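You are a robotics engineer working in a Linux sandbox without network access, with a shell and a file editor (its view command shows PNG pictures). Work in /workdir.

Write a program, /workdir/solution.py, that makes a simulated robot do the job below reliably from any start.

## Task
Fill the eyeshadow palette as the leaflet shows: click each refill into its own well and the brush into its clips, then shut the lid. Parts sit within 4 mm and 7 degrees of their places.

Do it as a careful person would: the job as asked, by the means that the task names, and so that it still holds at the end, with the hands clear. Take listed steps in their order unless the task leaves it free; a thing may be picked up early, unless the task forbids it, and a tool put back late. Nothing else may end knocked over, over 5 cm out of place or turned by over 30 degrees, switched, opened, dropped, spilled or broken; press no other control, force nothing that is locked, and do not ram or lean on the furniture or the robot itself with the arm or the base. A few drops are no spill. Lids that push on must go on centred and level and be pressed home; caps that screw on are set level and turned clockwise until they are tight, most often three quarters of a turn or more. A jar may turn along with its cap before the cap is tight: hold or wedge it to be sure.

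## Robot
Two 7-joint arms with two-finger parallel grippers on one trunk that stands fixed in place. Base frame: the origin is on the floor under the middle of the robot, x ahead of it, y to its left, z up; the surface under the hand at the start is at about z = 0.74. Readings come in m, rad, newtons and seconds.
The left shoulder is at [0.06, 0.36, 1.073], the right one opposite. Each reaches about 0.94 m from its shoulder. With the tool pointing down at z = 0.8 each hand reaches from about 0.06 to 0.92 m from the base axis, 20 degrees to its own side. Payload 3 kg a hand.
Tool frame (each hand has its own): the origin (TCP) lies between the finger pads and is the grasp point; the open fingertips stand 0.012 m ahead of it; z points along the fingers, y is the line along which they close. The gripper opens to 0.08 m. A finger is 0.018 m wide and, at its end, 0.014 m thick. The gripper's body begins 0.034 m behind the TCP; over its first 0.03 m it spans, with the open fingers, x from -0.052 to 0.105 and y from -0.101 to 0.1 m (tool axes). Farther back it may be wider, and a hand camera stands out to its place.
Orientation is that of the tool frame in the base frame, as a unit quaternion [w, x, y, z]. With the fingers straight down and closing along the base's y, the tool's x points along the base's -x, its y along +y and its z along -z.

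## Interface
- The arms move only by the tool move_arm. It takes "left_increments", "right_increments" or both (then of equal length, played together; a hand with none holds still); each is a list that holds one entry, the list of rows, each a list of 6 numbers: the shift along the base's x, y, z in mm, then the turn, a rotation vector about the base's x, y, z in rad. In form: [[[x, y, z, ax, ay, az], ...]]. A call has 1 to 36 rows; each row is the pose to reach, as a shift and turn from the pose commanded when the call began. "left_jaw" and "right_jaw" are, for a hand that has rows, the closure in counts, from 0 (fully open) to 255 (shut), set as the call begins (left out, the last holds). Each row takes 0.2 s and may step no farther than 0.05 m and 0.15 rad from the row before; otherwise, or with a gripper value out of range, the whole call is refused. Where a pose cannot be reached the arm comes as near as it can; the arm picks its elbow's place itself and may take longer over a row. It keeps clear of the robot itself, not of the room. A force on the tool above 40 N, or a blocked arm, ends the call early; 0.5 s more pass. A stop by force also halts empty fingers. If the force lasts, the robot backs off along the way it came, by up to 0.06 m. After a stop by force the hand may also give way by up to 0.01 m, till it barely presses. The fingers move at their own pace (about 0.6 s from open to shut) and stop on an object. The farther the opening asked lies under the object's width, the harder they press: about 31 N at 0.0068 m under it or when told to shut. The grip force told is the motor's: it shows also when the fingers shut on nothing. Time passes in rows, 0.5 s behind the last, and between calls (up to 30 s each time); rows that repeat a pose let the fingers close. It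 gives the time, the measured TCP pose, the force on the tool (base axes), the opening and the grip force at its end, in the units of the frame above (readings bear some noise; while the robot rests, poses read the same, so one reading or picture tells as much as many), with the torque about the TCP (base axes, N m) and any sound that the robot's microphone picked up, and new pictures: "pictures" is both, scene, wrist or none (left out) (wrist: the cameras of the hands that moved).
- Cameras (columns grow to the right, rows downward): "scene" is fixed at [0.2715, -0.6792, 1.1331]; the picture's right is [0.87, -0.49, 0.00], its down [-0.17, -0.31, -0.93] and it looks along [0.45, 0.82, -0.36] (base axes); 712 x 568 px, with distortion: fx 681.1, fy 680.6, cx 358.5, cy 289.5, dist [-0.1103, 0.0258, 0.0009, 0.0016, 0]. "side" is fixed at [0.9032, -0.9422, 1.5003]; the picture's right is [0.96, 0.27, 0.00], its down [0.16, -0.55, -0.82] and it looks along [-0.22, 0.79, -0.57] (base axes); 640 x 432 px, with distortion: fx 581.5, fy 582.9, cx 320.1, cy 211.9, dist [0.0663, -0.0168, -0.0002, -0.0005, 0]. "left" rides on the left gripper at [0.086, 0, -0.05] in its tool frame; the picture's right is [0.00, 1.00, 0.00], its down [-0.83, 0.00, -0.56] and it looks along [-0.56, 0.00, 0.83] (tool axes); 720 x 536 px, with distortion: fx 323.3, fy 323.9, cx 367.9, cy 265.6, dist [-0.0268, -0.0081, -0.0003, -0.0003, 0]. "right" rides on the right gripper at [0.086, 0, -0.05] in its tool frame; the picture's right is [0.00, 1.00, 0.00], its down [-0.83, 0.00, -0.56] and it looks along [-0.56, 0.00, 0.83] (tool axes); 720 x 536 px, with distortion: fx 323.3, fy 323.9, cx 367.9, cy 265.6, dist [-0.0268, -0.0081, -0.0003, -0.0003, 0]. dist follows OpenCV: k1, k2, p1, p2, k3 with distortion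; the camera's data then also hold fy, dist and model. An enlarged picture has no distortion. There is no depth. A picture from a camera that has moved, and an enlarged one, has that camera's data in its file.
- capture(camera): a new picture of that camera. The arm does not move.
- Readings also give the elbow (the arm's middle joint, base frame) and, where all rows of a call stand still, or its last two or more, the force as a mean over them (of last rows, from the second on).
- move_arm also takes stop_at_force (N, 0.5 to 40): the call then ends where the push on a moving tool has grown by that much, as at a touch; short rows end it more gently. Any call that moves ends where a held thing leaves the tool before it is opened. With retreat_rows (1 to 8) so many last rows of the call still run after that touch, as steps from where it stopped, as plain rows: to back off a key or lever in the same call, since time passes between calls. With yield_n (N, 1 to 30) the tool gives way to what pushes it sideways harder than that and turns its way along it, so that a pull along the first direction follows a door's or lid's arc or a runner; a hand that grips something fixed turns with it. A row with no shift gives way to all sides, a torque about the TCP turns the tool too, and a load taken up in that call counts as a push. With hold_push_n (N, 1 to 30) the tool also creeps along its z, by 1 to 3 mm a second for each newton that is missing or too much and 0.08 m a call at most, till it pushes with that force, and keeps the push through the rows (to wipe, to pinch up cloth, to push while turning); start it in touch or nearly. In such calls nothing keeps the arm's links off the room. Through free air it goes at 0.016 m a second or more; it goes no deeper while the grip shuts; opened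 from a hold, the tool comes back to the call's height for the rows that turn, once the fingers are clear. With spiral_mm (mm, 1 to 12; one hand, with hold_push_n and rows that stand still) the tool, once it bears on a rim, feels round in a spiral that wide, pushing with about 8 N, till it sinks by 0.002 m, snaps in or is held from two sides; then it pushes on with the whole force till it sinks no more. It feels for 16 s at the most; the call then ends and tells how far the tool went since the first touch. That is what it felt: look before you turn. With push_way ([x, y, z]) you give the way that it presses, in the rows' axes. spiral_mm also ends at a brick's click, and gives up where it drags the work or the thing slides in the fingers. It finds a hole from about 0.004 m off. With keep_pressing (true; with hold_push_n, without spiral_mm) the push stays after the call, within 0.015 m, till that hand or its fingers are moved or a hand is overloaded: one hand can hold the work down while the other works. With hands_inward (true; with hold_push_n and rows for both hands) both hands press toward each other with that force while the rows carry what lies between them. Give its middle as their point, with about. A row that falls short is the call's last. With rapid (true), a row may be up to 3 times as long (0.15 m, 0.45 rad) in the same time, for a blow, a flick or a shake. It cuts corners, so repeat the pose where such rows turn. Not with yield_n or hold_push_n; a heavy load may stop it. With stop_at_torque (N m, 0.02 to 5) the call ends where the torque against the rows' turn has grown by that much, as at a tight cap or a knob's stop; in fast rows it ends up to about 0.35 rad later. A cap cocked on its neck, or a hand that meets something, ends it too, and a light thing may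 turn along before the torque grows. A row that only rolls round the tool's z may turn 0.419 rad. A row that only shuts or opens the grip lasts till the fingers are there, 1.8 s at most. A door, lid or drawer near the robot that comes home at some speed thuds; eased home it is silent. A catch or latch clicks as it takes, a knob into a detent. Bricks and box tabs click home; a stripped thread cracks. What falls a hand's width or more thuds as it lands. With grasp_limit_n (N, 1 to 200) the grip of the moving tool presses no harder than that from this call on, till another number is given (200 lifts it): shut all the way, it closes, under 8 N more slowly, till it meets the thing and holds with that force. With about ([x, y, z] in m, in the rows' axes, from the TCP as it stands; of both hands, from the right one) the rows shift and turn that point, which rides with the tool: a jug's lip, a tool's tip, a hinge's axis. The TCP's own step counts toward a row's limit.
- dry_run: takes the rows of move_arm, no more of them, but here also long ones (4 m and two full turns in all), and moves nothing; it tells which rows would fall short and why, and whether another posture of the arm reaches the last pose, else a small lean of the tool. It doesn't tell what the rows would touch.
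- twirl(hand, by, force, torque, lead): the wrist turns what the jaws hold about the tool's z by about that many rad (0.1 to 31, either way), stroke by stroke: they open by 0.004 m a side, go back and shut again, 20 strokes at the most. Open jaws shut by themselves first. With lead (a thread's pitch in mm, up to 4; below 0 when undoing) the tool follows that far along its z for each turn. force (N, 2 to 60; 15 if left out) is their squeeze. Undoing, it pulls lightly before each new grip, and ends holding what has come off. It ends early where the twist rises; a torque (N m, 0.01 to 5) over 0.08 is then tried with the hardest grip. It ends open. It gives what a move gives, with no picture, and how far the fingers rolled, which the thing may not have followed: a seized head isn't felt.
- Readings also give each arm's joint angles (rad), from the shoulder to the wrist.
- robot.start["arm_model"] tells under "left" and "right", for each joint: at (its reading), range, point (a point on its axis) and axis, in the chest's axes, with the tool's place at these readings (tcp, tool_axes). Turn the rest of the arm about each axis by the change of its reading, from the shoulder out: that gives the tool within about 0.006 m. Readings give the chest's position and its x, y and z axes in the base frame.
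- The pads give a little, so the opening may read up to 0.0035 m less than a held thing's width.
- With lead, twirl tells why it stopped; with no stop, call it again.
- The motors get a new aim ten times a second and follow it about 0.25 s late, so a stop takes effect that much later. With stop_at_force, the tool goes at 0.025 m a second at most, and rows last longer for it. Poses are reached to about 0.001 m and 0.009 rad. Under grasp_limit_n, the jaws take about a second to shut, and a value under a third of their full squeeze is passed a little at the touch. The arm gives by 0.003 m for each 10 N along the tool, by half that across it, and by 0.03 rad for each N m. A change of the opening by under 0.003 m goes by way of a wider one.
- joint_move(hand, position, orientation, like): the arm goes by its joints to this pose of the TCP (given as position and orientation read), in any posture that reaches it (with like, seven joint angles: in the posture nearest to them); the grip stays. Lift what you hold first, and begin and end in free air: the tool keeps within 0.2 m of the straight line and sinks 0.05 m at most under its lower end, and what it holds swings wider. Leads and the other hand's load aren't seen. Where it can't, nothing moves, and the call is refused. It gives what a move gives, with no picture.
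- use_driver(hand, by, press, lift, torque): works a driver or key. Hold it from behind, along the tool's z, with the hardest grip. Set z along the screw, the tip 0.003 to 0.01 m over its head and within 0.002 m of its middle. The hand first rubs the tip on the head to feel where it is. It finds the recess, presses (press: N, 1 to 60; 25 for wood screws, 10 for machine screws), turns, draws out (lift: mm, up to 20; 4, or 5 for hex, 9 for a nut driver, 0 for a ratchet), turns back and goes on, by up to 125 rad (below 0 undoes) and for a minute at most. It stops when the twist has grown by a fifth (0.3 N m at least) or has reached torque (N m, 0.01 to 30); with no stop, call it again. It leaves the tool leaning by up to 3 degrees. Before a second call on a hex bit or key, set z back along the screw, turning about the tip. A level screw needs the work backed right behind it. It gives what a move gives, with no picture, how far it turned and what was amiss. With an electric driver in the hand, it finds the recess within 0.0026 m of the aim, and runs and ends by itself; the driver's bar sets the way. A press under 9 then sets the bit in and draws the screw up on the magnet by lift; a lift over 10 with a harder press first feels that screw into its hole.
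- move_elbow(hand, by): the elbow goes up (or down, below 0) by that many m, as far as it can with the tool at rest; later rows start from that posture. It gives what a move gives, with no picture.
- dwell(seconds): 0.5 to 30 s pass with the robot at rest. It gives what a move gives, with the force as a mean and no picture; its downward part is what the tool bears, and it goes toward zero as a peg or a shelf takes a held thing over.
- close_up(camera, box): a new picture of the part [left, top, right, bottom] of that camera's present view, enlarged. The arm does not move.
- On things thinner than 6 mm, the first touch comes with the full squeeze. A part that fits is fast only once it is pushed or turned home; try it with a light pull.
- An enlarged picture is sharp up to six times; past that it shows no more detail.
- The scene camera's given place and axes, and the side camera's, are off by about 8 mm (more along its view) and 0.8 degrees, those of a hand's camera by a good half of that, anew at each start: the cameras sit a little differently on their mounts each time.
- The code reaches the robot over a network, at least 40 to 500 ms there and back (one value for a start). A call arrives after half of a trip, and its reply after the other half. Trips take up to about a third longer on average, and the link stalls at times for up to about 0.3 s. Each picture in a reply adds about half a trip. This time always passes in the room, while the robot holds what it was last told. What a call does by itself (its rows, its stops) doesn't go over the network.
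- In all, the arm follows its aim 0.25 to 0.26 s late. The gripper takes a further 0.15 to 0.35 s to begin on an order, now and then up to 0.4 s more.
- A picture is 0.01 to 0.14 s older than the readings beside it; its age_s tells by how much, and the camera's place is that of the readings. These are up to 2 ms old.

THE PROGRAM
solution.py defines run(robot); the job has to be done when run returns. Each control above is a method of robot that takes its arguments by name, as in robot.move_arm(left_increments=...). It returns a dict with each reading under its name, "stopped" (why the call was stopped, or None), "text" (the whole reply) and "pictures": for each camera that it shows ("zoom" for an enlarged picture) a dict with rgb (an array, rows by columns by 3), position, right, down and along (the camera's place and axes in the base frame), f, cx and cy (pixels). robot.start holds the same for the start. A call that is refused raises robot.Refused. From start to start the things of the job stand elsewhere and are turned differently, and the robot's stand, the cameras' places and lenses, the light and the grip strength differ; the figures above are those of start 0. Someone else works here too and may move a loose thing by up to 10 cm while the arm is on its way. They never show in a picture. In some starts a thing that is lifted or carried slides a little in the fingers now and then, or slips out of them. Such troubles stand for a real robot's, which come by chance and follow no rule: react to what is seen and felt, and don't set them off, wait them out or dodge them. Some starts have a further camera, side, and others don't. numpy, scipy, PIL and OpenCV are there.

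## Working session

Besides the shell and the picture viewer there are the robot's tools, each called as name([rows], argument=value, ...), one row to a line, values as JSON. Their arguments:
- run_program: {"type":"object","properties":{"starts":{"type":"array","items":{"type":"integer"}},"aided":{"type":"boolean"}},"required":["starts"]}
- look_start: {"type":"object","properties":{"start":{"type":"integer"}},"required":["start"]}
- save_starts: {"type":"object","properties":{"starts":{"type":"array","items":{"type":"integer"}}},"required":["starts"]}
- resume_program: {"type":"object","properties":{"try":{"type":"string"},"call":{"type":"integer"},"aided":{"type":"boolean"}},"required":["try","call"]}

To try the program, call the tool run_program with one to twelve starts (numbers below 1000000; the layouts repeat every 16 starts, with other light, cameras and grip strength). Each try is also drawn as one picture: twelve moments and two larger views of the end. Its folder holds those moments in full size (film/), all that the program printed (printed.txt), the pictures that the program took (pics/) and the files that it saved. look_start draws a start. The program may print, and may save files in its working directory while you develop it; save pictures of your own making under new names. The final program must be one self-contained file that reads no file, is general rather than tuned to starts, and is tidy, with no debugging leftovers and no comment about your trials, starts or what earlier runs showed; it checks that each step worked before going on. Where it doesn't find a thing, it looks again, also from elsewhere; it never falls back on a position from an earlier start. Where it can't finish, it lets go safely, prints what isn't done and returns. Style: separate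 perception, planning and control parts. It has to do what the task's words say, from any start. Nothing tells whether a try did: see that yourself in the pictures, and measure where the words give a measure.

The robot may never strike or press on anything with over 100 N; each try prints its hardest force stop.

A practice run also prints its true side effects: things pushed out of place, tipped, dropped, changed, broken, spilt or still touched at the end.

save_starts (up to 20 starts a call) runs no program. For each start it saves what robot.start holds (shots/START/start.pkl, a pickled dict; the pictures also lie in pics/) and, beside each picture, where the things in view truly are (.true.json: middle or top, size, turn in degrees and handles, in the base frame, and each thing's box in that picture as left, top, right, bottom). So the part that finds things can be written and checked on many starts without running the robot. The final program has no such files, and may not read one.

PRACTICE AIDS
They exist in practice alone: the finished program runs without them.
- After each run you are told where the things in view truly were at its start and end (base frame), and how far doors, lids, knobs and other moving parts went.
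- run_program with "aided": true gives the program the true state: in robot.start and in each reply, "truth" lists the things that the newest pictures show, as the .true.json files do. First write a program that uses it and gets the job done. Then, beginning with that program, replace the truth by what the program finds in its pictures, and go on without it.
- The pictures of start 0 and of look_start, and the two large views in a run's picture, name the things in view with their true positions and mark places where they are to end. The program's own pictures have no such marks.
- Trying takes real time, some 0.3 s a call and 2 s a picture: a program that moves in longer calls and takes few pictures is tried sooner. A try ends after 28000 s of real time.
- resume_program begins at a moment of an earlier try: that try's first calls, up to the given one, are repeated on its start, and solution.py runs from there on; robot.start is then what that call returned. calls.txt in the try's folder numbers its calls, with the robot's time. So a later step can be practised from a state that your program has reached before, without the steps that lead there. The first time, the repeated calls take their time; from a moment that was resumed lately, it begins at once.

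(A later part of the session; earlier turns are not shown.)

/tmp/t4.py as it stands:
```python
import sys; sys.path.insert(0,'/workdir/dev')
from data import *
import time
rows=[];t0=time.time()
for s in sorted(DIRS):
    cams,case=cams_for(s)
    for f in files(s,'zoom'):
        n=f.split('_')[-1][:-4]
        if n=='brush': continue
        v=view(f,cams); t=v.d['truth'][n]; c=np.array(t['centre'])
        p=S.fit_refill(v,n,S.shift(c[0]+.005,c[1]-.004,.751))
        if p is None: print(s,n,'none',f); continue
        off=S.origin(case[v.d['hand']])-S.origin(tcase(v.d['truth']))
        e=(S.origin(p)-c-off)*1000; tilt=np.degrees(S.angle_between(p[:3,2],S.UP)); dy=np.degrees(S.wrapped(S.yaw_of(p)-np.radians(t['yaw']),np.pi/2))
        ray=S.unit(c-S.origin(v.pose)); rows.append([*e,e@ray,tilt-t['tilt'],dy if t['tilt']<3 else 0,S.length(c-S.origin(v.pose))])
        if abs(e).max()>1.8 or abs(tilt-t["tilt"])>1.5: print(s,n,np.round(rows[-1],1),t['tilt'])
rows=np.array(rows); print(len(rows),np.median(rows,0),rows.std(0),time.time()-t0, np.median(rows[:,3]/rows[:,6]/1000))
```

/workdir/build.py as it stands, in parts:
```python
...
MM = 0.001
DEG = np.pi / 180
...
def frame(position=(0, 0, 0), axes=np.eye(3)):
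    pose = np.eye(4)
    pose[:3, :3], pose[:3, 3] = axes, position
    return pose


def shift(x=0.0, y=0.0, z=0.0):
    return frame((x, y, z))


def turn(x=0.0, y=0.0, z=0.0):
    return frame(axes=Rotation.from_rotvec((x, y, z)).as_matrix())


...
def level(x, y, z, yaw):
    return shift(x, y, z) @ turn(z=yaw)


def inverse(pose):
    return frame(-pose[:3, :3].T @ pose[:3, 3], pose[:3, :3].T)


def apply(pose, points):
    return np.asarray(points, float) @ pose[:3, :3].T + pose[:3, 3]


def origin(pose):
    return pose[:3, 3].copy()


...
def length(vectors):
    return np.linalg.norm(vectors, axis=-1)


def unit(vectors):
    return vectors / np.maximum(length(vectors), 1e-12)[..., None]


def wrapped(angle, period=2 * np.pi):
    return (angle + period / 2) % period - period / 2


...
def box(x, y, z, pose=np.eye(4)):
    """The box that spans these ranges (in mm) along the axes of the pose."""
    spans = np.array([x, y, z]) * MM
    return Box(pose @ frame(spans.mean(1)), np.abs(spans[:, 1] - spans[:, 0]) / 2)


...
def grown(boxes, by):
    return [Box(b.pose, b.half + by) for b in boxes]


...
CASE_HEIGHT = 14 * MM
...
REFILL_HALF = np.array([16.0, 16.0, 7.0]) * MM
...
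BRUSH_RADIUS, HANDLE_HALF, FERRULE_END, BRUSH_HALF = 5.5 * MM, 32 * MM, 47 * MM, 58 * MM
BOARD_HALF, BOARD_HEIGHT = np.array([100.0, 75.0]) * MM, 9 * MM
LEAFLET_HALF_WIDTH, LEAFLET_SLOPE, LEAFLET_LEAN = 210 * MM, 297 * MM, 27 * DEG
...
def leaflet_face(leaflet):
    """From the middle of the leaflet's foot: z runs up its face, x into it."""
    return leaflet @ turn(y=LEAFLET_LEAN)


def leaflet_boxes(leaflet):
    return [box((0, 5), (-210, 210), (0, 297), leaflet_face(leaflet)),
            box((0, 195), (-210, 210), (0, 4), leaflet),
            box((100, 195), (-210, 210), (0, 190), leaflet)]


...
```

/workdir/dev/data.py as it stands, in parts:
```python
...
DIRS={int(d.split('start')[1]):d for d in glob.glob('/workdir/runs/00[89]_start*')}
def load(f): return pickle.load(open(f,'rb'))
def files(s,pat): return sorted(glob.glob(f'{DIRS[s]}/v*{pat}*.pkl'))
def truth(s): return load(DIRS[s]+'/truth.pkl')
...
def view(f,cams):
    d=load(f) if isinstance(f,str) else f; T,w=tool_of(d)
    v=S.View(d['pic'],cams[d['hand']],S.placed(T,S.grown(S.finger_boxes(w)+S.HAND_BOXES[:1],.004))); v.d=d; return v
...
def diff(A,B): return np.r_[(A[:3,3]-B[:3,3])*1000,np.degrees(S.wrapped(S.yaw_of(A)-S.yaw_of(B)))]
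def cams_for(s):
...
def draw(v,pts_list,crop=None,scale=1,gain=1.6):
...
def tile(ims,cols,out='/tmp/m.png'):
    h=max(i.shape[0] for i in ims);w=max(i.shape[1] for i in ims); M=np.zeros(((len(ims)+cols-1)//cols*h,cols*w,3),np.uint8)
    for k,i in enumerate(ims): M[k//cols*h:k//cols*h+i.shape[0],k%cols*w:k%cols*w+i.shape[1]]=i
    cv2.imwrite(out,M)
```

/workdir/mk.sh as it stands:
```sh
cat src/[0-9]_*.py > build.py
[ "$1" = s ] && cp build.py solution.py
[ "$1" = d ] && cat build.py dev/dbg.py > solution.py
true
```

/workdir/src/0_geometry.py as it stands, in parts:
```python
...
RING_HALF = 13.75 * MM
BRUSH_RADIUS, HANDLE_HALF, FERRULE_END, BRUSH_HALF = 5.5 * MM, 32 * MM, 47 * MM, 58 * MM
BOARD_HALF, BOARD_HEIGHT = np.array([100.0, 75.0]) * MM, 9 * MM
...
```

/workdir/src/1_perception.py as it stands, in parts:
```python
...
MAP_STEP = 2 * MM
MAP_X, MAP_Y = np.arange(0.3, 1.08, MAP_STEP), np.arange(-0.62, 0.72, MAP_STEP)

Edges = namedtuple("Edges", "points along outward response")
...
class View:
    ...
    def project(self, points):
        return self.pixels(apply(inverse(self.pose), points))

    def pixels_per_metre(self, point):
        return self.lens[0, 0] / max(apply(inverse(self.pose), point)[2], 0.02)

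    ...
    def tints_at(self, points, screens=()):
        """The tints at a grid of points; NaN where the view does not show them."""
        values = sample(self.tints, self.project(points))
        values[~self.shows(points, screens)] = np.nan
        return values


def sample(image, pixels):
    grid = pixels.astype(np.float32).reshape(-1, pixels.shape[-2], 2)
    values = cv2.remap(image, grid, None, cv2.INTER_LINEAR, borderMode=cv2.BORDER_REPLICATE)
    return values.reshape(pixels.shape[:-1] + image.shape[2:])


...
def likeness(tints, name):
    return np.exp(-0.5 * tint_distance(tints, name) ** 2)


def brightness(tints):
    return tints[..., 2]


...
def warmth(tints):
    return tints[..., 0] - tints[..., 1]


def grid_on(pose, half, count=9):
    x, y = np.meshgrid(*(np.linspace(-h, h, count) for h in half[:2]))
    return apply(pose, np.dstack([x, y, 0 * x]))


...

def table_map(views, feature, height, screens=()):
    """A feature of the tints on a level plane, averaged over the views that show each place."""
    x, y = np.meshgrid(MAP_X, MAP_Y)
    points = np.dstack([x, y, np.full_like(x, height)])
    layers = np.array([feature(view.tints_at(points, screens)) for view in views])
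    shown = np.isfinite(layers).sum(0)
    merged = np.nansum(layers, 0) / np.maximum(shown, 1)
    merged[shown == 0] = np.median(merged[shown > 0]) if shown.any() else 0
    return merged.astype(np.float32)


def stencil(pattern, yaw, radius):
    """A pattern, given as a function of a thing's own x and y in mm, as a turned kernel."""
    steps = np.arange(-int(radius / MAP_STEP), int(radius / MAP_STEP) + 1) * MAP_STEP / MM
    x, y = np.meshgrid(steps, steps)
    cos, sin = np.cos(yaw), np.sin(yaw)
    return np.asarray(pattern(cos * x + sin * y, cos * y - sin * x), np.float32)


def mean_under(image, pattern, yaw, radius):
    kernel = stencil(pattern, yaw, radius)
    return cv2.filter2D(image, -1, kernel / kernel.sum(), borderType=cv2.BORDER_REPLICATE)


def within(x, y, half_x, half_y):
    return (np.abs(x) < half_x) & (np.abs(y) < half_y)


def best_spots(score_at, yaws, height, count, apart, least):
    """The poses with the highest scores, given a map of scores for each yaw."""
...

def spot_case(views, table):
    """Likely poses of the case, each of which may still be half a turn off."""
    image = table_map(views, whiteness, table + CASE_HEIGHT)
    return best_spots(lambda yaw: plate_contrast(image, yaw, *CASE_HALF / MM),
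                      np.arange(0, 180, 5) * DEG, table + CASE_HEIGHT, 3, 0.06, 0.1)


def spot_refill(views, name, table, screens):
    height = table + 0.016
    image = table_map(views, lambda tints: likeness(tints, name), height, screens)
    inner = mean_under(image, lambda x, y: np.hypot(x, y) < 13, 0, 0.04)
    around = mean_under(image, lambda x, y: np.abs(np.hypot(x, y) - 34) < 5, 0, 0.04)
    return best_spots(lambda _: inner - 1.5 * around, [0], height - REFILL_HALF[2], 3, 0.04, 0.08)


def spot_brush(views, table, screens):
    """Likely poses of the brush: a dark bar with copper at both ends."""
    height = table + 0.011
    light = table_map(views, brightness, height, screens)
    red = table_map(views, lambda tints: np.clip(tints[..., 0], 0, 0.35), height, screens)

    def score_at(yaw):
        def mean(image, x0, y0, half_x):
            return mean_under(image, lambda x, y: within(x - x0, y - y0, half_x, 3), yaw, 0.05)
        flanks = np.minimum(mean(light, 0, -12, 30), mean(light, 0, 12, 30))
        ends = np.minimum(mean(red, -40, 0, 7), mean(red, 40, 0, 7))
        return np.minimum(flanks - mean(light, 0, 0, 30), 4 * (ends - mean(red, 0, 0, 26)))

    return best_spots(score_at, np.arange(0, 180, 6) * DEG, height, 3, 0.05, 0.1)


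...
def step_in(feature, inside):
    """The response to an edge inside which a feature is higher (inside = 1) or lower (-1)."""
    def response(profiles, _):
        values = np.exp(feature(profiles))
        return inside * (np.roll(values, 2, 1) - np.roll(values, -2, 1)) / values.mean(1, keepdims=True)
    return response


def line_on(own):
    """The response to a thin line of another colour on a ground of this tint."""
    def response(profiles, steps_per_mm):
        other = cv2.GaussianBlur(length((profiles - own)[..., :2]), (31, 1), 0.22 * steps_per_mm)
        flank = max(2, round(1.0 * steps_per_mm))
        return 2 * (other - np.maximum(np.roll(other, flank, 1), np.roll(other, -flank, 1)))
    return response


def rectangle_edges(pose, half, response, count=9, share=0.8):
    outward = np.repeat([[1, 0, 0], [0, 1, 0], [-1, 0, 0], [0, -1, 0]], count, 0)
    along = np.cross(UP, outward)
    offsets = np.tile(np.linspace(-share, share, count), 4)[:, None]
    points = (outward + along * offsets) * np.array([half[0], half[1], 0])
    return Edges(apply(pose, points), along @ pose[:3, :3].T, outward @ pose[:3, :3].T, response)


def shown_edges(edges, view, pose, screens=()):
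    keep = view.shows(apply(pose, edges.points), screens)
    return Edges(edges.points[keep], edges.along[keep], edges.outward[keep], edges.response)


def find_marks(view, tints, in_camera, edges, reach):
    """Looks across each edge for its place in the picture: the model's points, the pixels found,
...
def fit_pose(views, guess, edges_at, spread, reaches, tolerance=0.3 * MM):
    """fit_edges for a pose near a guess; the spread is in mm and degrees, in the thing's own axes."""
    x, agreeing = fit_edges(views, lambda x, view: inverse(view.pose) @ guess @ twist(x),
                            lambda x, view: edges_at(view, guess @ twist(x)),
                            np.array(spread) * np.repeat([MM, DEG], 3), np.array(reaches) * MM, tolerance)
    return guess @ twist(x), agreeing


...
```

View /tmp/m.png

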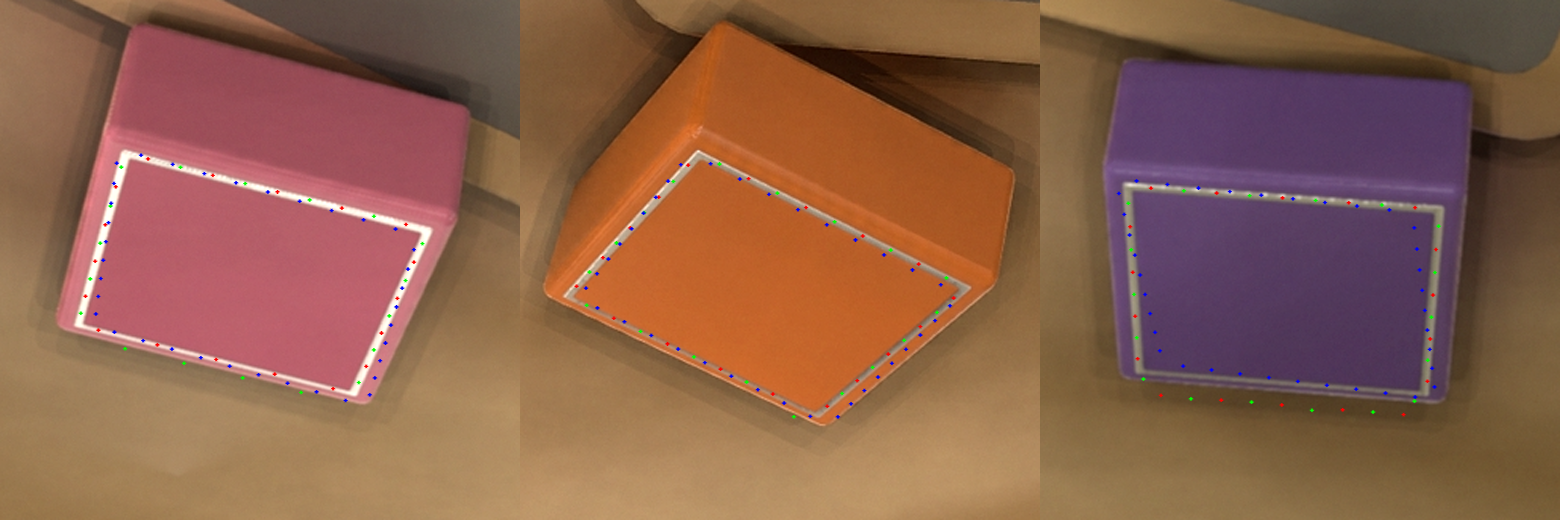

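```bash
cd /workdir && python3 - <<'E'
p='src/1_perception.py'; s=open(p).read()
a=s.index('def line_on'); b=s.index('def rectangle_edges')
s=s[:a]+'''def line_on(own):
    """The response to a thin line of another colour on a ground of this tint."""
    def response(profiles, steps_per_mm):
        other = length((profiles - own)[..., :2])
        lines = cv2.morphologyEx(other, cv2.MORPH_TOPHAT, np.ones((1, int(1.6 * steps_per_mm) | 1), np.uint8))
        return 2 * cv2.GaussianBlur(lines, (31, 1), 0.25 * steps_per_mm)
    return response


'''+s[b:]
s+='''

# ---- the brush -----------------------------------------------------------------------

def brush_edges(view, brush):
    """Both sides of the black handle as this view sees them, and the rims of its two ferrules."""
    eye = apply(inverse(brush), origin(view.pose))
    axis, facing = np.array([1.0, 0, 0]), unit(eye * [0, 1, 1])
    sideways = np.cross(axis, facing)
    places = np.linspace(-0.85, 0.85, 12)[:, None] * HANDLE_HALF * axis
    outward = np.repeat([sideways, -sideways], 12, 0)
    sides = Edges(np.tile(places, (2, 1)) + outward * BRUSH_RADIUS, np.tile(axis, (24, 1)), outward,
                  step_in(brightness, -1))
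    angles = np.tile(np.linspace(-0.7, 0.7, 6), 2)[:, None]
    radial = np.cos(angles) * facing + np.sin(angles) * sideways
    ends = np.repeat([axis, -axis], 6, 0)
    rims = Edges(ends * HANDLE_HALF + radial * BRUSH_RADIUS, np.cross(axis, radial), ends,
                 step_in(lambda tints: 2 * tints[..., 0] + 0.3 * tints[..., 2], -1))
    return [shown_edges(edges, view, brush) for edges in (sides, rims)]


def brush_guess(view, near):
    """The level pose near another at which a view best shows a dark bar between copper ends."""
    places = np.linspace(-28, 28, 9)
    lines = [np.c_[places, np.full(9, side)] for side in (-3, 3, -9, 9)] + [np.c_[np.linspace(35, 45, 9) * end, np.zeros(9)] for end in (-1, 1)]
    points = np.dstack([np.array(lines), np.zeros((6, 9))]).reshape(-1, 3) * MM
    nudges = np.array(list(itertools.product(np.arange(-24, 25, 2), np.arange(-18, 19, 1.5), [0]))) * MM
    tints, best = cv2.GaussianBlur(view.tints, (0, 0), 0.7 * MM * view.pixels_per_metre(origin(near))), (-np.inf, near)
    for yaw in np.arange(-16, 17, 2) * DEG:
        pose = near @ turn(z=yaw)
        seen = sample(tints, view.project(apply(pose, points + nudges[:, None]))).reshape(-1, 6, 9, 3).mean(2)
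        scores = (seen[:, 2:4, 2].min(1) - seen[:, :2, 2].max(1)
                  + 4 * (seen[:, 4:, 0].min(1) - seen[:, :2, 0].mean(1)))
        if scores.max() > best[0]:
            best = scores.max(), pose @ shift(*nudges[scores.argmax()])
    return best[1]


def fit_brush(views, guess, spread, reaches):
    """The pose of the brush near a guess, with its own z upward; None if it isn't seen there."""
    pose, agreeing = fit_pose(views, guess, brush_edges, spread, reaches, 0.45 * MM)
    probes = np.array([[[x, 0, 0] for x in row] for row in ((-20, 14, 20), (-43, -40, -37), (37, 40, 43))]) * MM
    red = np.nanmedian(np.hstack([view.tints_at(apply(pose, probes))[..., 0] for view in views] + [np.full((3, 1), np.nan)]), 1)
    if agreeing < 0.6 or not np.nanmin(red[1:]) > red[0] + 0.12:
        return None
    return pose


# ---- the boards and the leaflet ------------------------------------------------------

MAT_HALF = BOARD_HALF - 8 * MM


def find_leaflet(views, table):
    """The pose of the middle of the leaflet's foot, with x pointing behind it; None if none is seen."""
    image = table_map(views, whiteness, table + 4 * MM)

    def score_at(yaw):
        def mean(x0, y0, half_x, half_y):
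            return mean_under(image, lambda x, y: within(x - x0, y - y0, half_x, half_y), yaw, 0.25)
        front = [mean(9, y, 6, 50) - mean(-9, y, 6, 50) for y in (-150, -50, 50, 150)]
        ends = [mean(15, side * 195, 12, 10) - mean(15, side * 230, 12, 10) for side in (-1, 1)]
        return np.mean(front, 0) + np.min(front, 0) + np.min(ends, 0)

    def edges_at(view, pose):
        face = leaflet_face(np.eye(4)) @ shift(z=LEAFLET_SLOPE / 2) @ turn(y=-np.pi / 2)
        edges = rectangle_edges(face, (LEAFLET_SLOPE / 2, LEAFLET_HALF_WIDTH), step_in(whiteness, 1), 24, 0.95)
        low = edges.points[:, 2] < 0.13
        return [shown_edges(Edges(*(values[low] for values in edges[:3]), edges.response), view, pose)]

    for spot in best_spots(score_at, np.arange(-21, 22, 3) * DEG, table, 1, 0.1, 0.3):
        return fit_pose(views, spot, edges_at, [8, 8, 0.01, 0.01, 0.01, 3], [12, 8, 5, 3], 2 * MM)[0]
    return None


def find_boards(views, table, screens):
    """The boxes of the grey boards, and of the cradles that stand on one of them."""
    height = table + BOARD_HEIGHT
    image = table_map(views, lambda tints: likeness(tints, "mat"), height, screens)

    def score_at(yaw):
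        inside = mean_under(image, lambda x, y: within(x, y, *MAT_HALF / MM), yaw, 0.135)
        around = mean_under(image, lambda x, y: within(x, y, *MAT_HALF / MM + 10) & ~within(x, y, *MAT_HALF / MM), yaw, 0.135)
        return inside - around

    def edges_at(view, pose):
        return [shown_edges(rectangle_edges(np.eye(4), MAT_HALF, step_in(warmth, -1), 14), view, pose, screens)]

    boxes = []
    for spot in best_spots(score_at, np.arange(0, 180, 4) * DEG, height, 2, 0.14, 0.45):
        board, agreeing = fit_pose(views, spot, edges_at, [5, 5, 0.01, 0.01, 0.01, 3], [8, 5, 3], 2 * MM)
        boxes.append(box((-100, 100), (-75, 75), (-9, 0), board))
    return boxes
'''
open(p,'w').write(s)
E
sh mk.sh; python3 /tmp/t4.py; cat > /tmp/t6.py <<'E'
import sys; sys.path.insert(0,'/workdir/dev')
from data import *
import time
ims=[]
for s in sorted(DIRS):
    cams,case=cams_for(s); sv=[view(f,cams) for f in files(s,'sv')]; t={}
    for v in sv: t.update(v.d['truth'])
    t0=time.time(); L=S.find_leaflet(sv,.74); tl=t['palette leaflet']; TL=S.level(*tl['centre'][:2],.74,np.radians(tl['yaw']+90))@S.shift(-.0965)
    scr=S.grown(S.leaflet_boxes(L),.006); t1=time.time()
    B=S.find_boards(sv,.74,scr); t2=time.time(); o=f'{s} leaf {diff(L,TL).round(0)[[0,1,3]]} nb {len(B)}'
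    for n in('refill board','brush board'):
        TB=S.level(*t[n]['centre'],np.radians(t[n]['yaw'])); b=min(B,key=lambda b:S.length(S.origin(b.pose)-S.origin(TB))); d=diff(b.pose,TB); d[3]=S.wrapped(d[3],180); o+=f' {d.round(0)[[0,1,3]]}'
    g=S.grid_on(TB@S.shift(z=.004),(.11,.085),220); im=np.nanmean([v.tints_at(g) for v in sv],0); ims.append(np.nan_to_num(np.clip(np.exp(np.dstack([im[...,1]+im[...,2],im[...,2],im[...,0]+im[...,2]]))*300,0,255)).astype(np.uint8))
    for n in S.PARTS:
        sp=S.spot_brush(sv,.74,scr) if n=='brush' else S.spot_refill(sv,n,.74,scr)
        c=np.array(t['eyeshadow brush' if n=='brush' else n]['centre']); e=[int(S.length(S.origin(p)[:2]-c[:2])*1000) for p in sp]; o+=f' {n[:3]}{e}'
    print(o,np.round([t1-t0,t2-t1,time.time()-t2],1))
tile(ims,8)
E
python3 /tmp/t6.py 2>&1 | grep -v -i warn
```

```text
96 [-0.013  0.039  0.479 -0.404  0.134  0.     0.241] [0.511 0.422 0.392 0.485 0.153 0.374 0.013] 12.32662034034729 -0.0016727081425730425
16 leaf [ 3. -1.  0.] nb 2 [-1. -1. -0.] [-1. -1.  1.] pur[2] pin[2] cre[2, 704, 166] tea[3] bro[3] ora[2] bru[4, 57, 400] [ 2.8  2.3 11.1]
17 leaf [ 3.  1. -0.] nb 2 [-0.  0.  0.] [-2.  0. -0.] pur[3] pin[3] cre[4, 601, 606] tea[3] bro[0] ora[1] bru[1, 982, 434] [ 2.9  2.2 11.3]
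18 leaf [ 2. -1. -0.] nb 2 [-2. -1.  0.] [-3. -1.  0.] pur[2] pin[4] cre[3, 769, 176] tea[4] bro[3] ora[3] bru[3, 583, 201] [ 3.1  2.2 10.9]
19 leaf [ 4. -2.  0.] nb 2 [ 0. -0. -0.] [ 0. -2.  0.] pur[1] pin[2] cre[0, 696, 864] tea[4] bro[4] ora[2] bru[6, 166, 215] [ 2.9  2.3 11.2]
20 leaf [ 4. -0.  0.] nb 2 [-1. -0.  1.] [-1. -0. -0.] pur[2] pin[1] cre[2, 987, 905] tea[3] bro[4] ora[0] bru[5, 902, 117] [ 3.3  2.3 11.6]
21 leaf [ 2. -2.  0.] nb 2 [-1. -0. -0.] [-2. -0. -0.] pur[1] pin[2] cre[3, 815, 294] tea[2] bro[1] ora[0] bru[1, 117, 533] [ 2.7  2.3 11.7]
22 leaf [ 1. -5. -1.] nb 2 [-0. -3. -0.] [-1. -1. -1.] pur[4] pin[2] cre[4, 907, 776] tea[5] bro[1] ora[5] bru[3, 800, 52] [ 3.1  2.5 11.3]
23 leaf [ 4. -2. -0.] nb 2 [-1. -0.  0.] [-0. -1. -0.] pur[3] pin[1] cre[9, 835, 733] tea[1] bro[1] ora[2] bru[2, 254, 892] [ 3.5  2.2 11.1]
24 leaf [3. 0. 1.] nb 2 [ 0.  0. -0.] [-1. -1.  0.] pur[1] pin[3] cre[6, 1040, 979] tea[1] bro[1] ora[5] bru[3, 996, 886] [ 3.   2.4 12.2]
25 leaf [ 3. -1.  0.] nb 2 [-1. -1. -0.] [-1. -0. -0.] pur[2] pin[1] cre[463, 6, 285] tea[3] bro[1] ora[3] bru[3, 250, 145] [ 3.4  2.4 11.8]
26 leaf [3. 1. 0.] nb 2 [-0.  1. -0.] [-0.  2.  0.] pur[1] pin[1] cre[0, 894, 876] tea[2] bro[3] ora[3] bru[3, 117, 321] [ 3.   2.3 11.9]
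27 leaf [ 2. -0.  0.] nb 2 [-0. -1. -0.] [-2.  0. -0.] pur[3] pin[2] cre[8, 321, 809] tea[3] bro[1] ora[2] bru[0, 235, 260] [ 3.6  2.4 12. ]
28 leaf [ 3. -1. -0.] nb 2 [-0. -2.  0.] [-1. -2.  0.] pur[1] pin[2] cre[3, 830, 977] tea[0] bro[0] ora[1] bru[1, 536, 320] [ 3.1  2.3 10.8]
Traceback (most recent call last):
  File "/tmp/t6.py", line 8, in <module>
    t0=time.time(); L=S.find_leaflet(sv,.74); tl=t['palette leaflet']; TL=S.level(*tl['centre'][:2],.74,np.radians(tl['yaw']+90))@S.shift(-.0965)
                                                 ~^^^^^^^^^^^^^^^^^^^
KeyError: 'palette leaflet'
```

View /tmp/m.png

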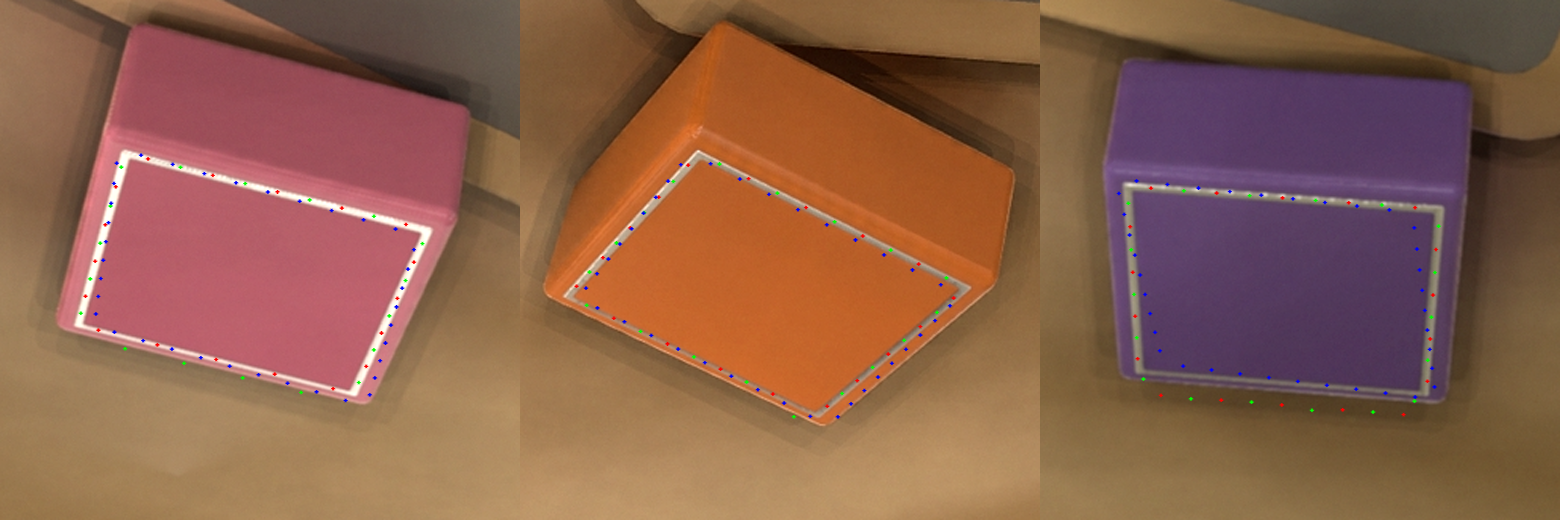

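```bash
cd /workdir && python3 - <<'E'
p='src/1_perception.py'; s=open(p).read()
a=s.index('def table_map'); b=s.index('def stencil')
s=s[:a]+'''class Overview:
    """Views of the table warped onto a level plane at about the height of the things on it."""

    def __init__(self, views, table, screens=()):
        self.views, self.table, self.screens = views, table, screens
        x, y = np.meshgrid(MAP_X, MAP_Y)
        points = np.dstack([x, y, np.full_like(x, table + 0.011)])
        self.layers = np.array([view.tints_at(points, screens) for view in views])

    def map(self, feature):
        """A feature of the tints, averaged over the views that show each place."""
        layers = feature(self.layers)
        shown = np.isfinite(layers).sum(0)
        merged = np.nansum(layers, 0) / np.maximum(shown, 1)
        merged[shown == 0] = np.median(merged[shown > 0])
        return merged.astype(np.float32)


'''+s[b:]
s=s.replace('''def spot_case(views, table):
    """Likely poses of the case, each of which may still be half a turn off."""
    image = table_map(views, whiteness, table + CASE_HEIGHT)''','''def spot_case(overview):
    """Likely poses of the case, each of which may still be half a turn off."""
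    image = overview.map(whiteness)''').replace("np.arange(0, 180, 5) * DEG, table + CASE_HEIGHT, 3","np.arange(0, 180, 5) * DEG, overview.table + CASE_HEIGHT, 3")
s=s.replace('''def spot_refill(views, name, table, screens):
    height = table + 0.016
    image = table_map(views, lambda tints: likeness(tints, name), height, screens)''','''def spot_refill(overview, name):
    image = overview.map(lambda tints: likeness(tints, name))''').replace("[0], height - REFILL_HALF[2], 3, 0.04, 0.08)","[0], overview.table + 0.01, 3, 0.04, 0.08)")
s=s.replace('''def spot_brush(views, table, screens):''','def spot_brush(overview):').replace('''    height = table + 0.011
    light = table_map(views, brightness, height, screens)
    red = table_map(views, lambda tints: np.clip(tints[..., 0], 0, 0.35), height, screens)''','''    light = overview.map(brightness)
    red = overview.map(lambda tints: np.clip(tints[..., 0], 0, 0.35))''').replace("np.arange(0, 180, 6) * DEG, height, 3, 0.05, 0.1)","np.arange(0, 180, 6) * DEG, overview.table + 0.01, 3, 0.05, 0.1)")
s=s.replace("def find_leaflet(views, table):","def find_leaflet(overview):").replace("image = table_map(views, whiteness, table + 4 * MM)","image = overview.map(whiteness)")
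s=s.replace('''np.arange(-21, 22, 3) * DEG, table, 1, 0.1, 0.3):
        return fit_pose(views, spot, edges_at, [8, 8, 0.01, 0.01, 0.01, 3], [12, 8, 5, 3], 2 * MM)[0]''','''np.arange(-21, 22, 3) * DEG, overview.table, 1, 0.1, 0.3):
        return fit_pose(overview.views, spot, edges_at, [12, 8, 0.01, 0.01, 0.01, 3], [18, 12, 8, 5, 3], 2 * MM)[0]''')
s=s.replace("def find_boards(views, table, screens):","def find_boards(overview):").replace('''    height = table + BOARD_HEIGHT
    image = table_map(views, lambda tints: likeness(tints, "mat"), height, screens)''','''    image = overview.map(lambda tints: likeness(tints, "mat"))''').replace("14), view, pose, screens)]","14), view, pose, overview.screens)]").replace("* DEG, height, 2, 0.14, 0.45)","* DEG, overview.table + BOARD_HEIGHT, 2, 0.14, 0.45)").replace("board, agreeing = fit_pose(views, spot,","board, agreeing = fit_pose(overview.views, spot,")
s=s.replace("np.arange(0.3, 1.08, MAP_STEP), np.arange(-0.62, 0.72, MAP_STEP)","np.arange(0.33, 1.05, MAP_STEP), np.arange(-0.58, 0.68, MAP_STEP)")
open(p,'w').write(s)
p='/tmp/t6.py'; s=open(p).read()
s=s.replace("t={}","t=truth(s)").replace("S.find_leaflet(sv,.74)","S.find_leaflet(S.Overview(sv,.74))").replace("B=S.find_boards(sv,.74,scr)","ov=S.Overview(sv,.74,scr); B=S.find_boards(ov)").replace("S.spot_brush(sv,.74,scr)","S.spot_brush(ov)").replace("S.spot_refill(sv,n,.74,scr)","S.spot_refill(ov,n)")
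s=s.replace("o+=f' {n[:3]}{e}'","o+=f' {n[:3]}{e}' if not e or e[0]>8 else ''")
open(p,'w').write(s)
E
sh mk.sh; python3 /tmp/t6.py 2>&1 | grep -v -i warn
```

```text
16 leaf [ 3. -1.  0.] nb 2 [-1. -1. -0.] [-1. -1.  1.] [2.9 2.1 2.4]
17 leaf [ 3.  1. -0.] nb 2 [-0.  0.  0.] [-2.  0. -0.] [2.9 2.  2.4]
18 leaf [ 2. -1. -0.] nb 2 [-2. -1.  0.] [-3. -1.  0.] [2.9 2.  2.3]
19 leaf [ 4. -2.  0.] nb 2 [ 0. -0. -0.] [ 0. -2.  0.] [3.2 1.9 2.3]
20 leaf [ 4. -0.  0.] nb 2 [-1. -0.  1.] [-1. -0. -0.] [2.7 2.  2.4]
21 leaf [ 2. -2.  0.] nb 2 [-1. -0. -0.] [-2. -0. -0.] [3.1 2.1 2.4]
22 leaf [ 1. -5. -1.] nb 2 [-0. -3. -0.] [-1. -1. -1.] [2.9 2.  2.5]
23 leaf [ 4. -2. -0.] nb 2 [-1. -0. -0.] [-0. -1. -0.] [2.9 2.1 2.6]
24 leaf [3. 0. 1.] nb 2 [ 0.  0. -0.] [-1. -1.  0.] [3.1 2.  2.5]
25 leaf [ 3. -1.  0.] nb 2 [-1. -1. -0.] [-1. -0. -0.] cre[465, 6, 286] [3.  2.2 2.4]
26 leaf [3. 1. 0.] nb 2 [-0.  1. -0.] [-0.  2.  0.] [3.5 2.1 2.6]
27 leaf [ 2. -0.  0.] nb 2 [-0. -1. -0.] [-2.  0. -0.] [3.1 2.2 2.4]
28 leaf [ 3. -1. -0.] nb 2 [-0. -2.  0.] [-1. -2.  0.] [2.8 2.  2.5]
29 leaf [ 4. -1.  0.] nb 2 [-1. -1. -0.] [-2.  0. -0.] [3.2 2.1 2.5]
30 leaf [4. 0. 0.] nb 2 [-0. -0.  0.] [ 1.  1. -0.] [2.8 2.2 2.5]
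31 leaf [ 4.  1. -1.] nb 2 [-1. -1.  1.] [-1. -1. -0.] [2.8 2.1 2.5]
```

View /tmp/m.png

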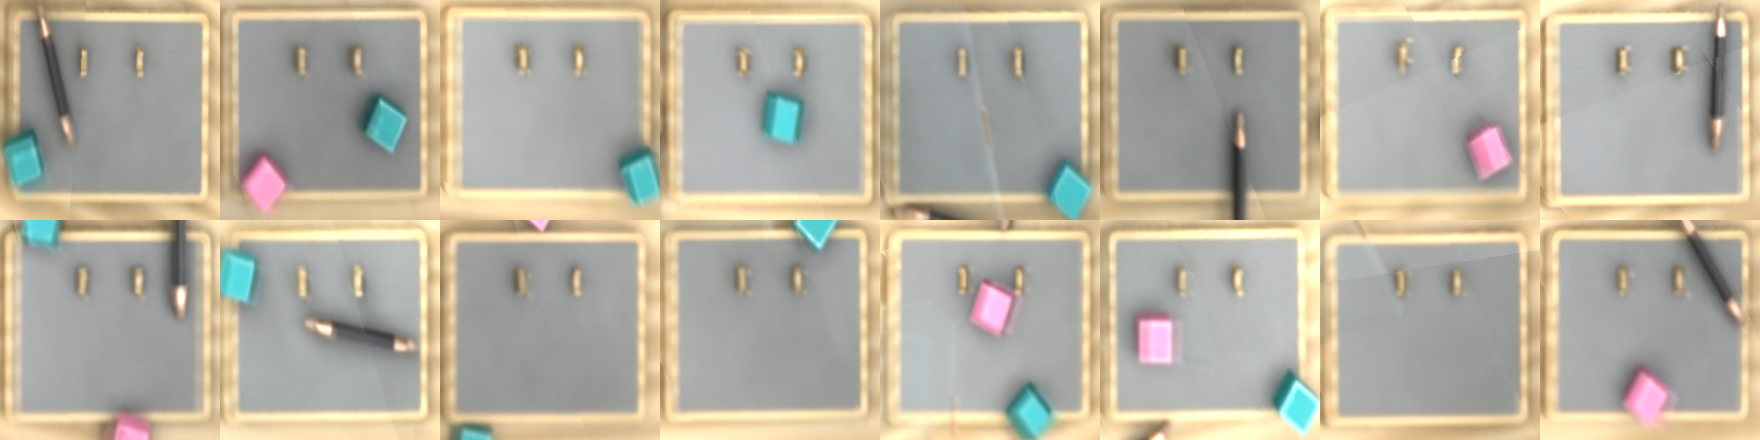

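```bash
cd /workdir && python3 - <<'E'
p='src/1_perception.py'; s=open(p).read()
a=s.index("        board, agreeing = fit_pose(overview.views")
s=s[:a]+'''        board = fit_pose(overview.views, spot, edges_at, [5, 5, 0.01, 0.01, 0.01, 3], [8, 5, 3], 2 * MM)[0]
        boxes.append(box((-100, 100), (-75, 75), (-9, 0), board))
        for side in (-1, 1):
            cradles = [box((x - 4, x + 4), (side * 27, side * 50), (0, 11), board) for x in (-28, 28)]
            places = [(apply(cradle.pose, np.outer(np.arange(-6, 7, 3) * MM, [0, 1, 0]))[:, :2]
                       - [MAP_X[0], MAP_Y[0]]) / MAP_STEP for cradle in cradles]
            if sample(image, np.array(places)).mean(1).max() < 0.45:
                boxes += cradles
    return boxes
'''
open(p,'w').write(s)
E
sh mk.sh; cat > /tmp/t7.py <<'E'
import sys; sys.path.insert(0,'/workdir/dev')
from data import *
ims=[]
for s in sorted(DIRS):
    cams,case=cams_for(s); sv=[view(f,cams) for f in files(s,'sv')]
    L=S.find_leaflet(S.Overview(sv,.74)); ov=S.Overview(sv,.74,S.grown(S.leaflet_boxes(L),.006)); B=S.find_boards(ov); sp=S.spot_brush(ov)[0]
    pickle.dump((L,[tuple(b) for b in B]),open(f'/tmp/static{s}.pkl','wb'))
    v=view(files(s,'zoom_brush')[0],cams); t=v.d['truth']['eyeshadow brush']; c=np.array(t['centre'])
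    if S.length(S.origin(sp)-c)>.03: print('moved'); sp=S.level(*c[:2],.75,np.radians(t['yaw']))
    g=S.brush_guess(v,sp)
    p,a=S.fit_pose([v],g,S.brush_edges,[4,4,6,.01,6,3],[4,2.5,1.5,1],.00045)
    ok=S.fit_brush([v],g,[4,4,6,.01,6,3],[4,2.5,1.5,1]) is not None
    res=[]
    for ed in S.brush_edges(v,p):
        pts,found,across,clear=S.find_marks(v,v.tints,S.inverse(v.pose)@p,ed,.001); res.append(np.median(-((v.project(S.apply(p,pts))-found)*across).sum(1)*1000))
    print(s,len(B),ok,round(a,2),((S.origin(p)-c)*1000).round(1),np.degrees(np.arcsin(p[2,0])).round(1),t['foot_top_z'],np.round(res,2))
    if s in(16,20,28,29): ims.append(draw(v,[(S.apply(p,e.points),(0,255,0)) for e in S.brush_edges(v,p)],(c,.06,400)))
tile(ims,4)
E
python3 /tmp/t7.py 2>&1 | grep -v -i warn
```

```text
16 4 True 1.0 [ 3.8 -0.3 -5.7] -3.0 [0.748, 0.761] [-0.15  0.  ]
17 4 False 0.5 [-2.8 -1.4  1.4] 6.3 [0.74, 0.751] [ 0.82 -0.01]
18 4 True 0.89 [-1.9 -0.6  1.6] -2.6 [0.74, 0.751] [-0.27  0.02]
19 4 False 0.5 [-0.6  0.9  2.4] 1.1 [0.739, 0.752] [0.23 0.  ]
20 4 False 0.36 [-3.4 -1.5  0.6] -9.5 [0.74, 0.751] [-0.   -0.28]
21 4 True 1.0 [  6.2   0.6 -10. ] 3.1 [0.748, 0.761] [-0.13  0.01]
22 4 True 0.67 [-3.  -0.5  3.3] -2.4 [0.74, 0.751] [0.02 0.01]
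23 4 True 1.0 [ 5.6  1.4 -8.7] 2.7 [0.748, 0.761] [-0.22  0.01]
24 4 True 0.75 [ 4.   0.4 -6.5] -1.7 [0.748, 0.761] [-0.02 -0.02]
25 4 True 0.69 [ 1.   0.2 -3.4] -0.0 [0.747, 0.762] [-0.56  0.01]
26 4 True 0.67 [-1.8 -0.4  3.6] -2.9 [0.74, 0.751] [ 0.46 -0.02]
27 4 True 0.89 [-5.4 -2.8  3.7] 4.2 [0.739, 0.752] [0.06 0.  ]
28 4 True 0.69 [ 2.7  1.6 -2.2] -4.7 [0.738, 0.758] [-0.2  -0.04]
29 4 False 0.67 [-1.7 -0.3  0.6] -4.9 [0.736, 0.76] [ 0.01 -0.05]
30 4 False 0.56 [-3.5  1.4  4.2] 6.6 [0.74, 0.751] [ 0.51 -0.1 ]
31 4 True 1.0 [ 4.8  1.5 -7. ] -3.8 [0.748, 0.761] [-0.06 -0.02]
```

View /tmp/m.png

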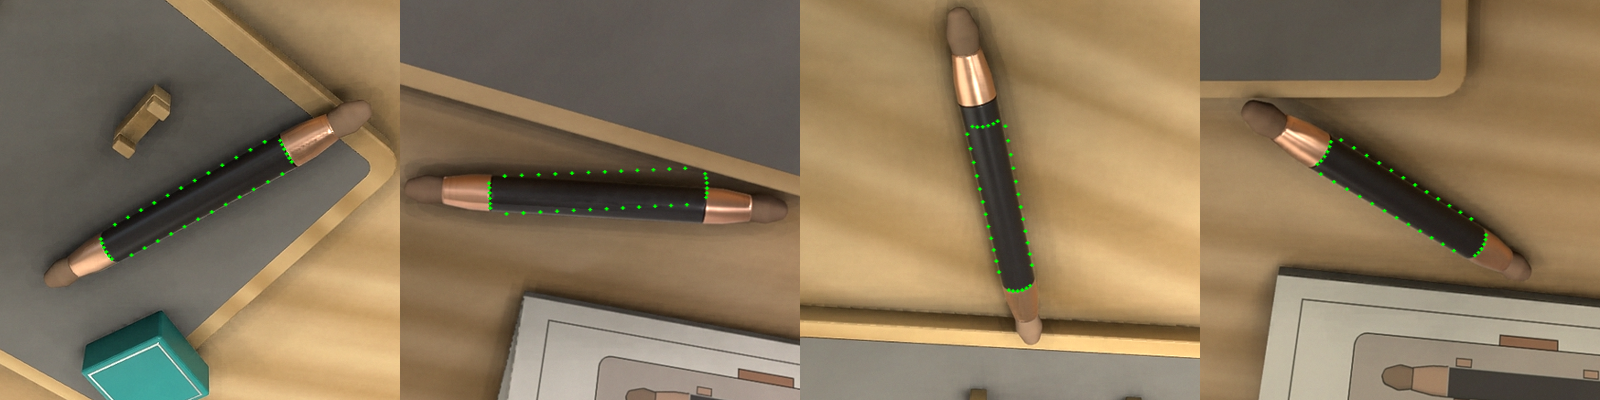

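```bash
cd /workdir && python3 - <<'E'
p='src/1_perception.py'; s=open(p).read()
s=s.replace('''def brush_edges(view, brush):''','''def unlike_handle(tints):
    """Low on the black handle; a shadow on wood is as dark, but warmer."""
    return brightness(tints) + 2 * np.clip(warmth(tints), 0, 0.5)


def brush_edges(view, brush):''').replace('''np.tile(axis, (24, 1)), outward,
                  step_in(brightness, -1))''','''np.tile(axis, (24, 1)), outward,
                  step_in(unlike_handle, -1))''')
a=s.index('def brush_guess'); b=s.index('def fit_brush')
s=s[:a]+'''def brush_guess(view, near):
    """The pose near another at which a view best shows a black bar between copper ends."""
    handle, ferrule = np.linspace(-29, 29, 9), np.linspace(33, 43, 9)
    rows = [(handle, -3), (handle, 3), (handle, -8), (handle, 8), (ferrule, 0), (-ferrule, 0)]
    points = np.array([[(x, y, 0) for x in places] for places, y in rows]).reshape(-1, 3) * MM
    nudges = np.array(list(itertools.product(np.arange(-24, 25, 2), np.arange(-18, 19, 1.5), [0]))) * MM
    image = cv2.GaussianBlur(np.dstack([unlike_handle(view.tints), view.tints[..., 0]]), (0, 0),
                             0.7 * MM * view.pixels_per_metre(origin(near)))
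    scored = []
    for yaw, slope in itertools.product(np.arange(-16, 17, 2) * DEG, np.array([-9, 0, 9]) * DEG):
        pose = near @ turn(z=yaw) @ turn(y=slope)
        seen = sample(image, view.project(apply(pose, points + nudges[:, None]))).reshape(-1, 6, 9, 2).mean(2)
        scores = (seen[:, 2:4, 0].min(1) - seen[:, :2, 0].max(1) - abs(slope)
                  + 5 * (seen[:, 4:, 1].min(1) - seen[:, :2, 1].mean(1)))
        scored.append((scores.max(), pose @ shift(*nudges[scores.argmax()])))
    return max(scored, key=lambda entry: entry[0])[1]


'''+s[b:]
a=s.index('def fit_brush'); b=s.index('# ---- the boards')
s=s[:a]+'''def fit_brush(views, guess, spread, reaches):
    """The pose of the brush near a guess; None if it isn't seen there."""
    pose, agreeing = fit_pose(views, guess, brush_edges, spread, reaches, 0.6 * MM)
    probes = np.outer([-40, -36, 36, 40, -25, -15, 15, 25], [MM, 0, 0]).reshape(2, 4, 3)
    red = np.ma.masked_invalid(np.hstack([view.tints_at(apply(pose, probes))[..., 0] for view in views]))
    ferrules, handle = np.ma.median(red, 1).filled(0)
    return pose if agreeing > 0.7 and ferrules > handle + 0.12 else None


'''+s[b:]
open(p,'w').write(s)
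E
sed -i 's/5.5 \* MM, 32 \* MM, 47 \* MM/5.5 * MM, 31 * MM, 47 * MM/' src/0_geometry.py; sh mk.sh; python3 - <<'E'
p='/tmp/t7.py'; s=open(p).read()
s=s.replace(".00045",".0006").replace("[4,2.5,1.5,1]","[5,3,1.5,1]")
s=s.replace("    L=S.find_leaflet(S.Overview(sv,.74)); ov=S.Overview(sv,.74,S.grown(S.leaflet_boxes(L),.006)); B=S.find_boards(ov); sp=S.spot_brush(ov)[0]\n    pickle.dump((L,[tuple(b) for b in B]),open(f'/tmp/static{s}.pkl','wb'))","    L,B=load(f'/tmp/static{s}.pkl'); ov=S.Overview(sv,.74,S.grown(S.leaflet_boxes(L),.006)); sp=S.spot_brush(ov)[0]")
open(p,'w').write(s)
E
python3 /tmp/t7.py 2>&1 | grep -v -i warn
```

```text
16 4 True 0.72 [ 0.4 -1.1 -1. ] -4.3 [0.748, 0.761] [-0.04  0.05]
17 4 False 0.69 [-3.5 -1.4  4.2] 1.7 [0.74, 0.751] [0.02 0.  ]
18 4 True 0.83 [-2.8 -0.9  2.7] -0.5 [0.74, 0.751] [-0.42  0.02]
19 4 False 0.61 [-1.6  5.3  3.2] -1.0 [0.739, 0.752] [0.04 0.04]
20 4 True 0.86 [-3.  -1.5  4.8] -4.4 [0.74, 0.751] [-0.35  0.01]
21 4 True 1.0 [ 4.4  0.4 -7.5] 4.9 [0.748, 0.761] [-0.37  0.03]
22 4 True 0.75 [-2.6 -0.   2.8] 0.6 [0.74, 0.751] [-0.34 -0.01]
23 4 True 0.75 [ 3.5  0.8 -5.5] 4.1 [0.748, 0.761] [-0.24  0.06]
24 4 True 0.83 [ 2.8 -0.1 -4.7] -3.7 [0.748, 0.761] [0.14 0.04]
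25 4 False 0.69 [-2.4 -0.2  2.4] 1.5 [0.747, 0.762] [-0.45  0.11]
26 4 True 0.75 [-0.7  0.6  2.1] 0.5 [0.74, 0.751] [-0.47  0.01]
27 4 False 0.69 [-3.3 -1.3  1.2] -0.4 [0.739, 0.752] [-0.46 -0.02]
28 4 True 1.0 [-1.6 -1.1  0.6] 5.2 [0.738, 0.758] [-0.4   0.04]
29 4 False 0.67 [-2.5 -0.5  1.5] -3.1 [0.736, 0.76] [-0.    0.01]
30 4 False 0.64 [-1.7  0.7  2.4] -0.8 [0.74, 0.751] [ 0.64 -0.09]
31 4 True 0.83 [ 2.8  1.  -3.9] -6.3 [0.748, 0.761] [-0.06  0.02]
```

```bash
cd /workdir && cat > /tmp/t8.py <<'E'
import sys; sys.path.insert(0,'/workdir/dev')
from data import *
ims=[]
for s in (17,19,25,30):
    cams,case=cams_for(s)
    v=view(files(s,'zoom_brush')[0],cams); t=v.d['truth']['eyeshadow brush']; c=np.array(t['centre'])
    p=S.brush_guess(v,S.level(*c,np.radians(t['yaw'])))
    a=S.unit(S.origin(v.pose)-c); x=p[:3,0]; y=S.unit(np.cross(a,x)); g=S.grid_on(S.frame(S.origin(p),np.c_[x,y,np.cross(x,y)]),(.045,.012),400)[::4]
    T=S.sample(v.tints,v.project(g))
    rgb=np.exp(np.dstack([T[...,1]+T[...,2],T[...,2],T[...,0]+T[...,2]]))*500
    g3=lambda f,a,b: np.dstack([(f-a)/(b-a)*255]*3)
    ims+=[np.clip(i,0,255).astype(np.uint8) for i in (rgb,g3(T[...,2],-2.2,0),g3(S.warmth(T),-.2,.8),g3(S.unlike_handle(T),-2.2,.5))]
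tile(ims,4)
E
python3 /tmp/t8.py
```

```text
(no output)
```

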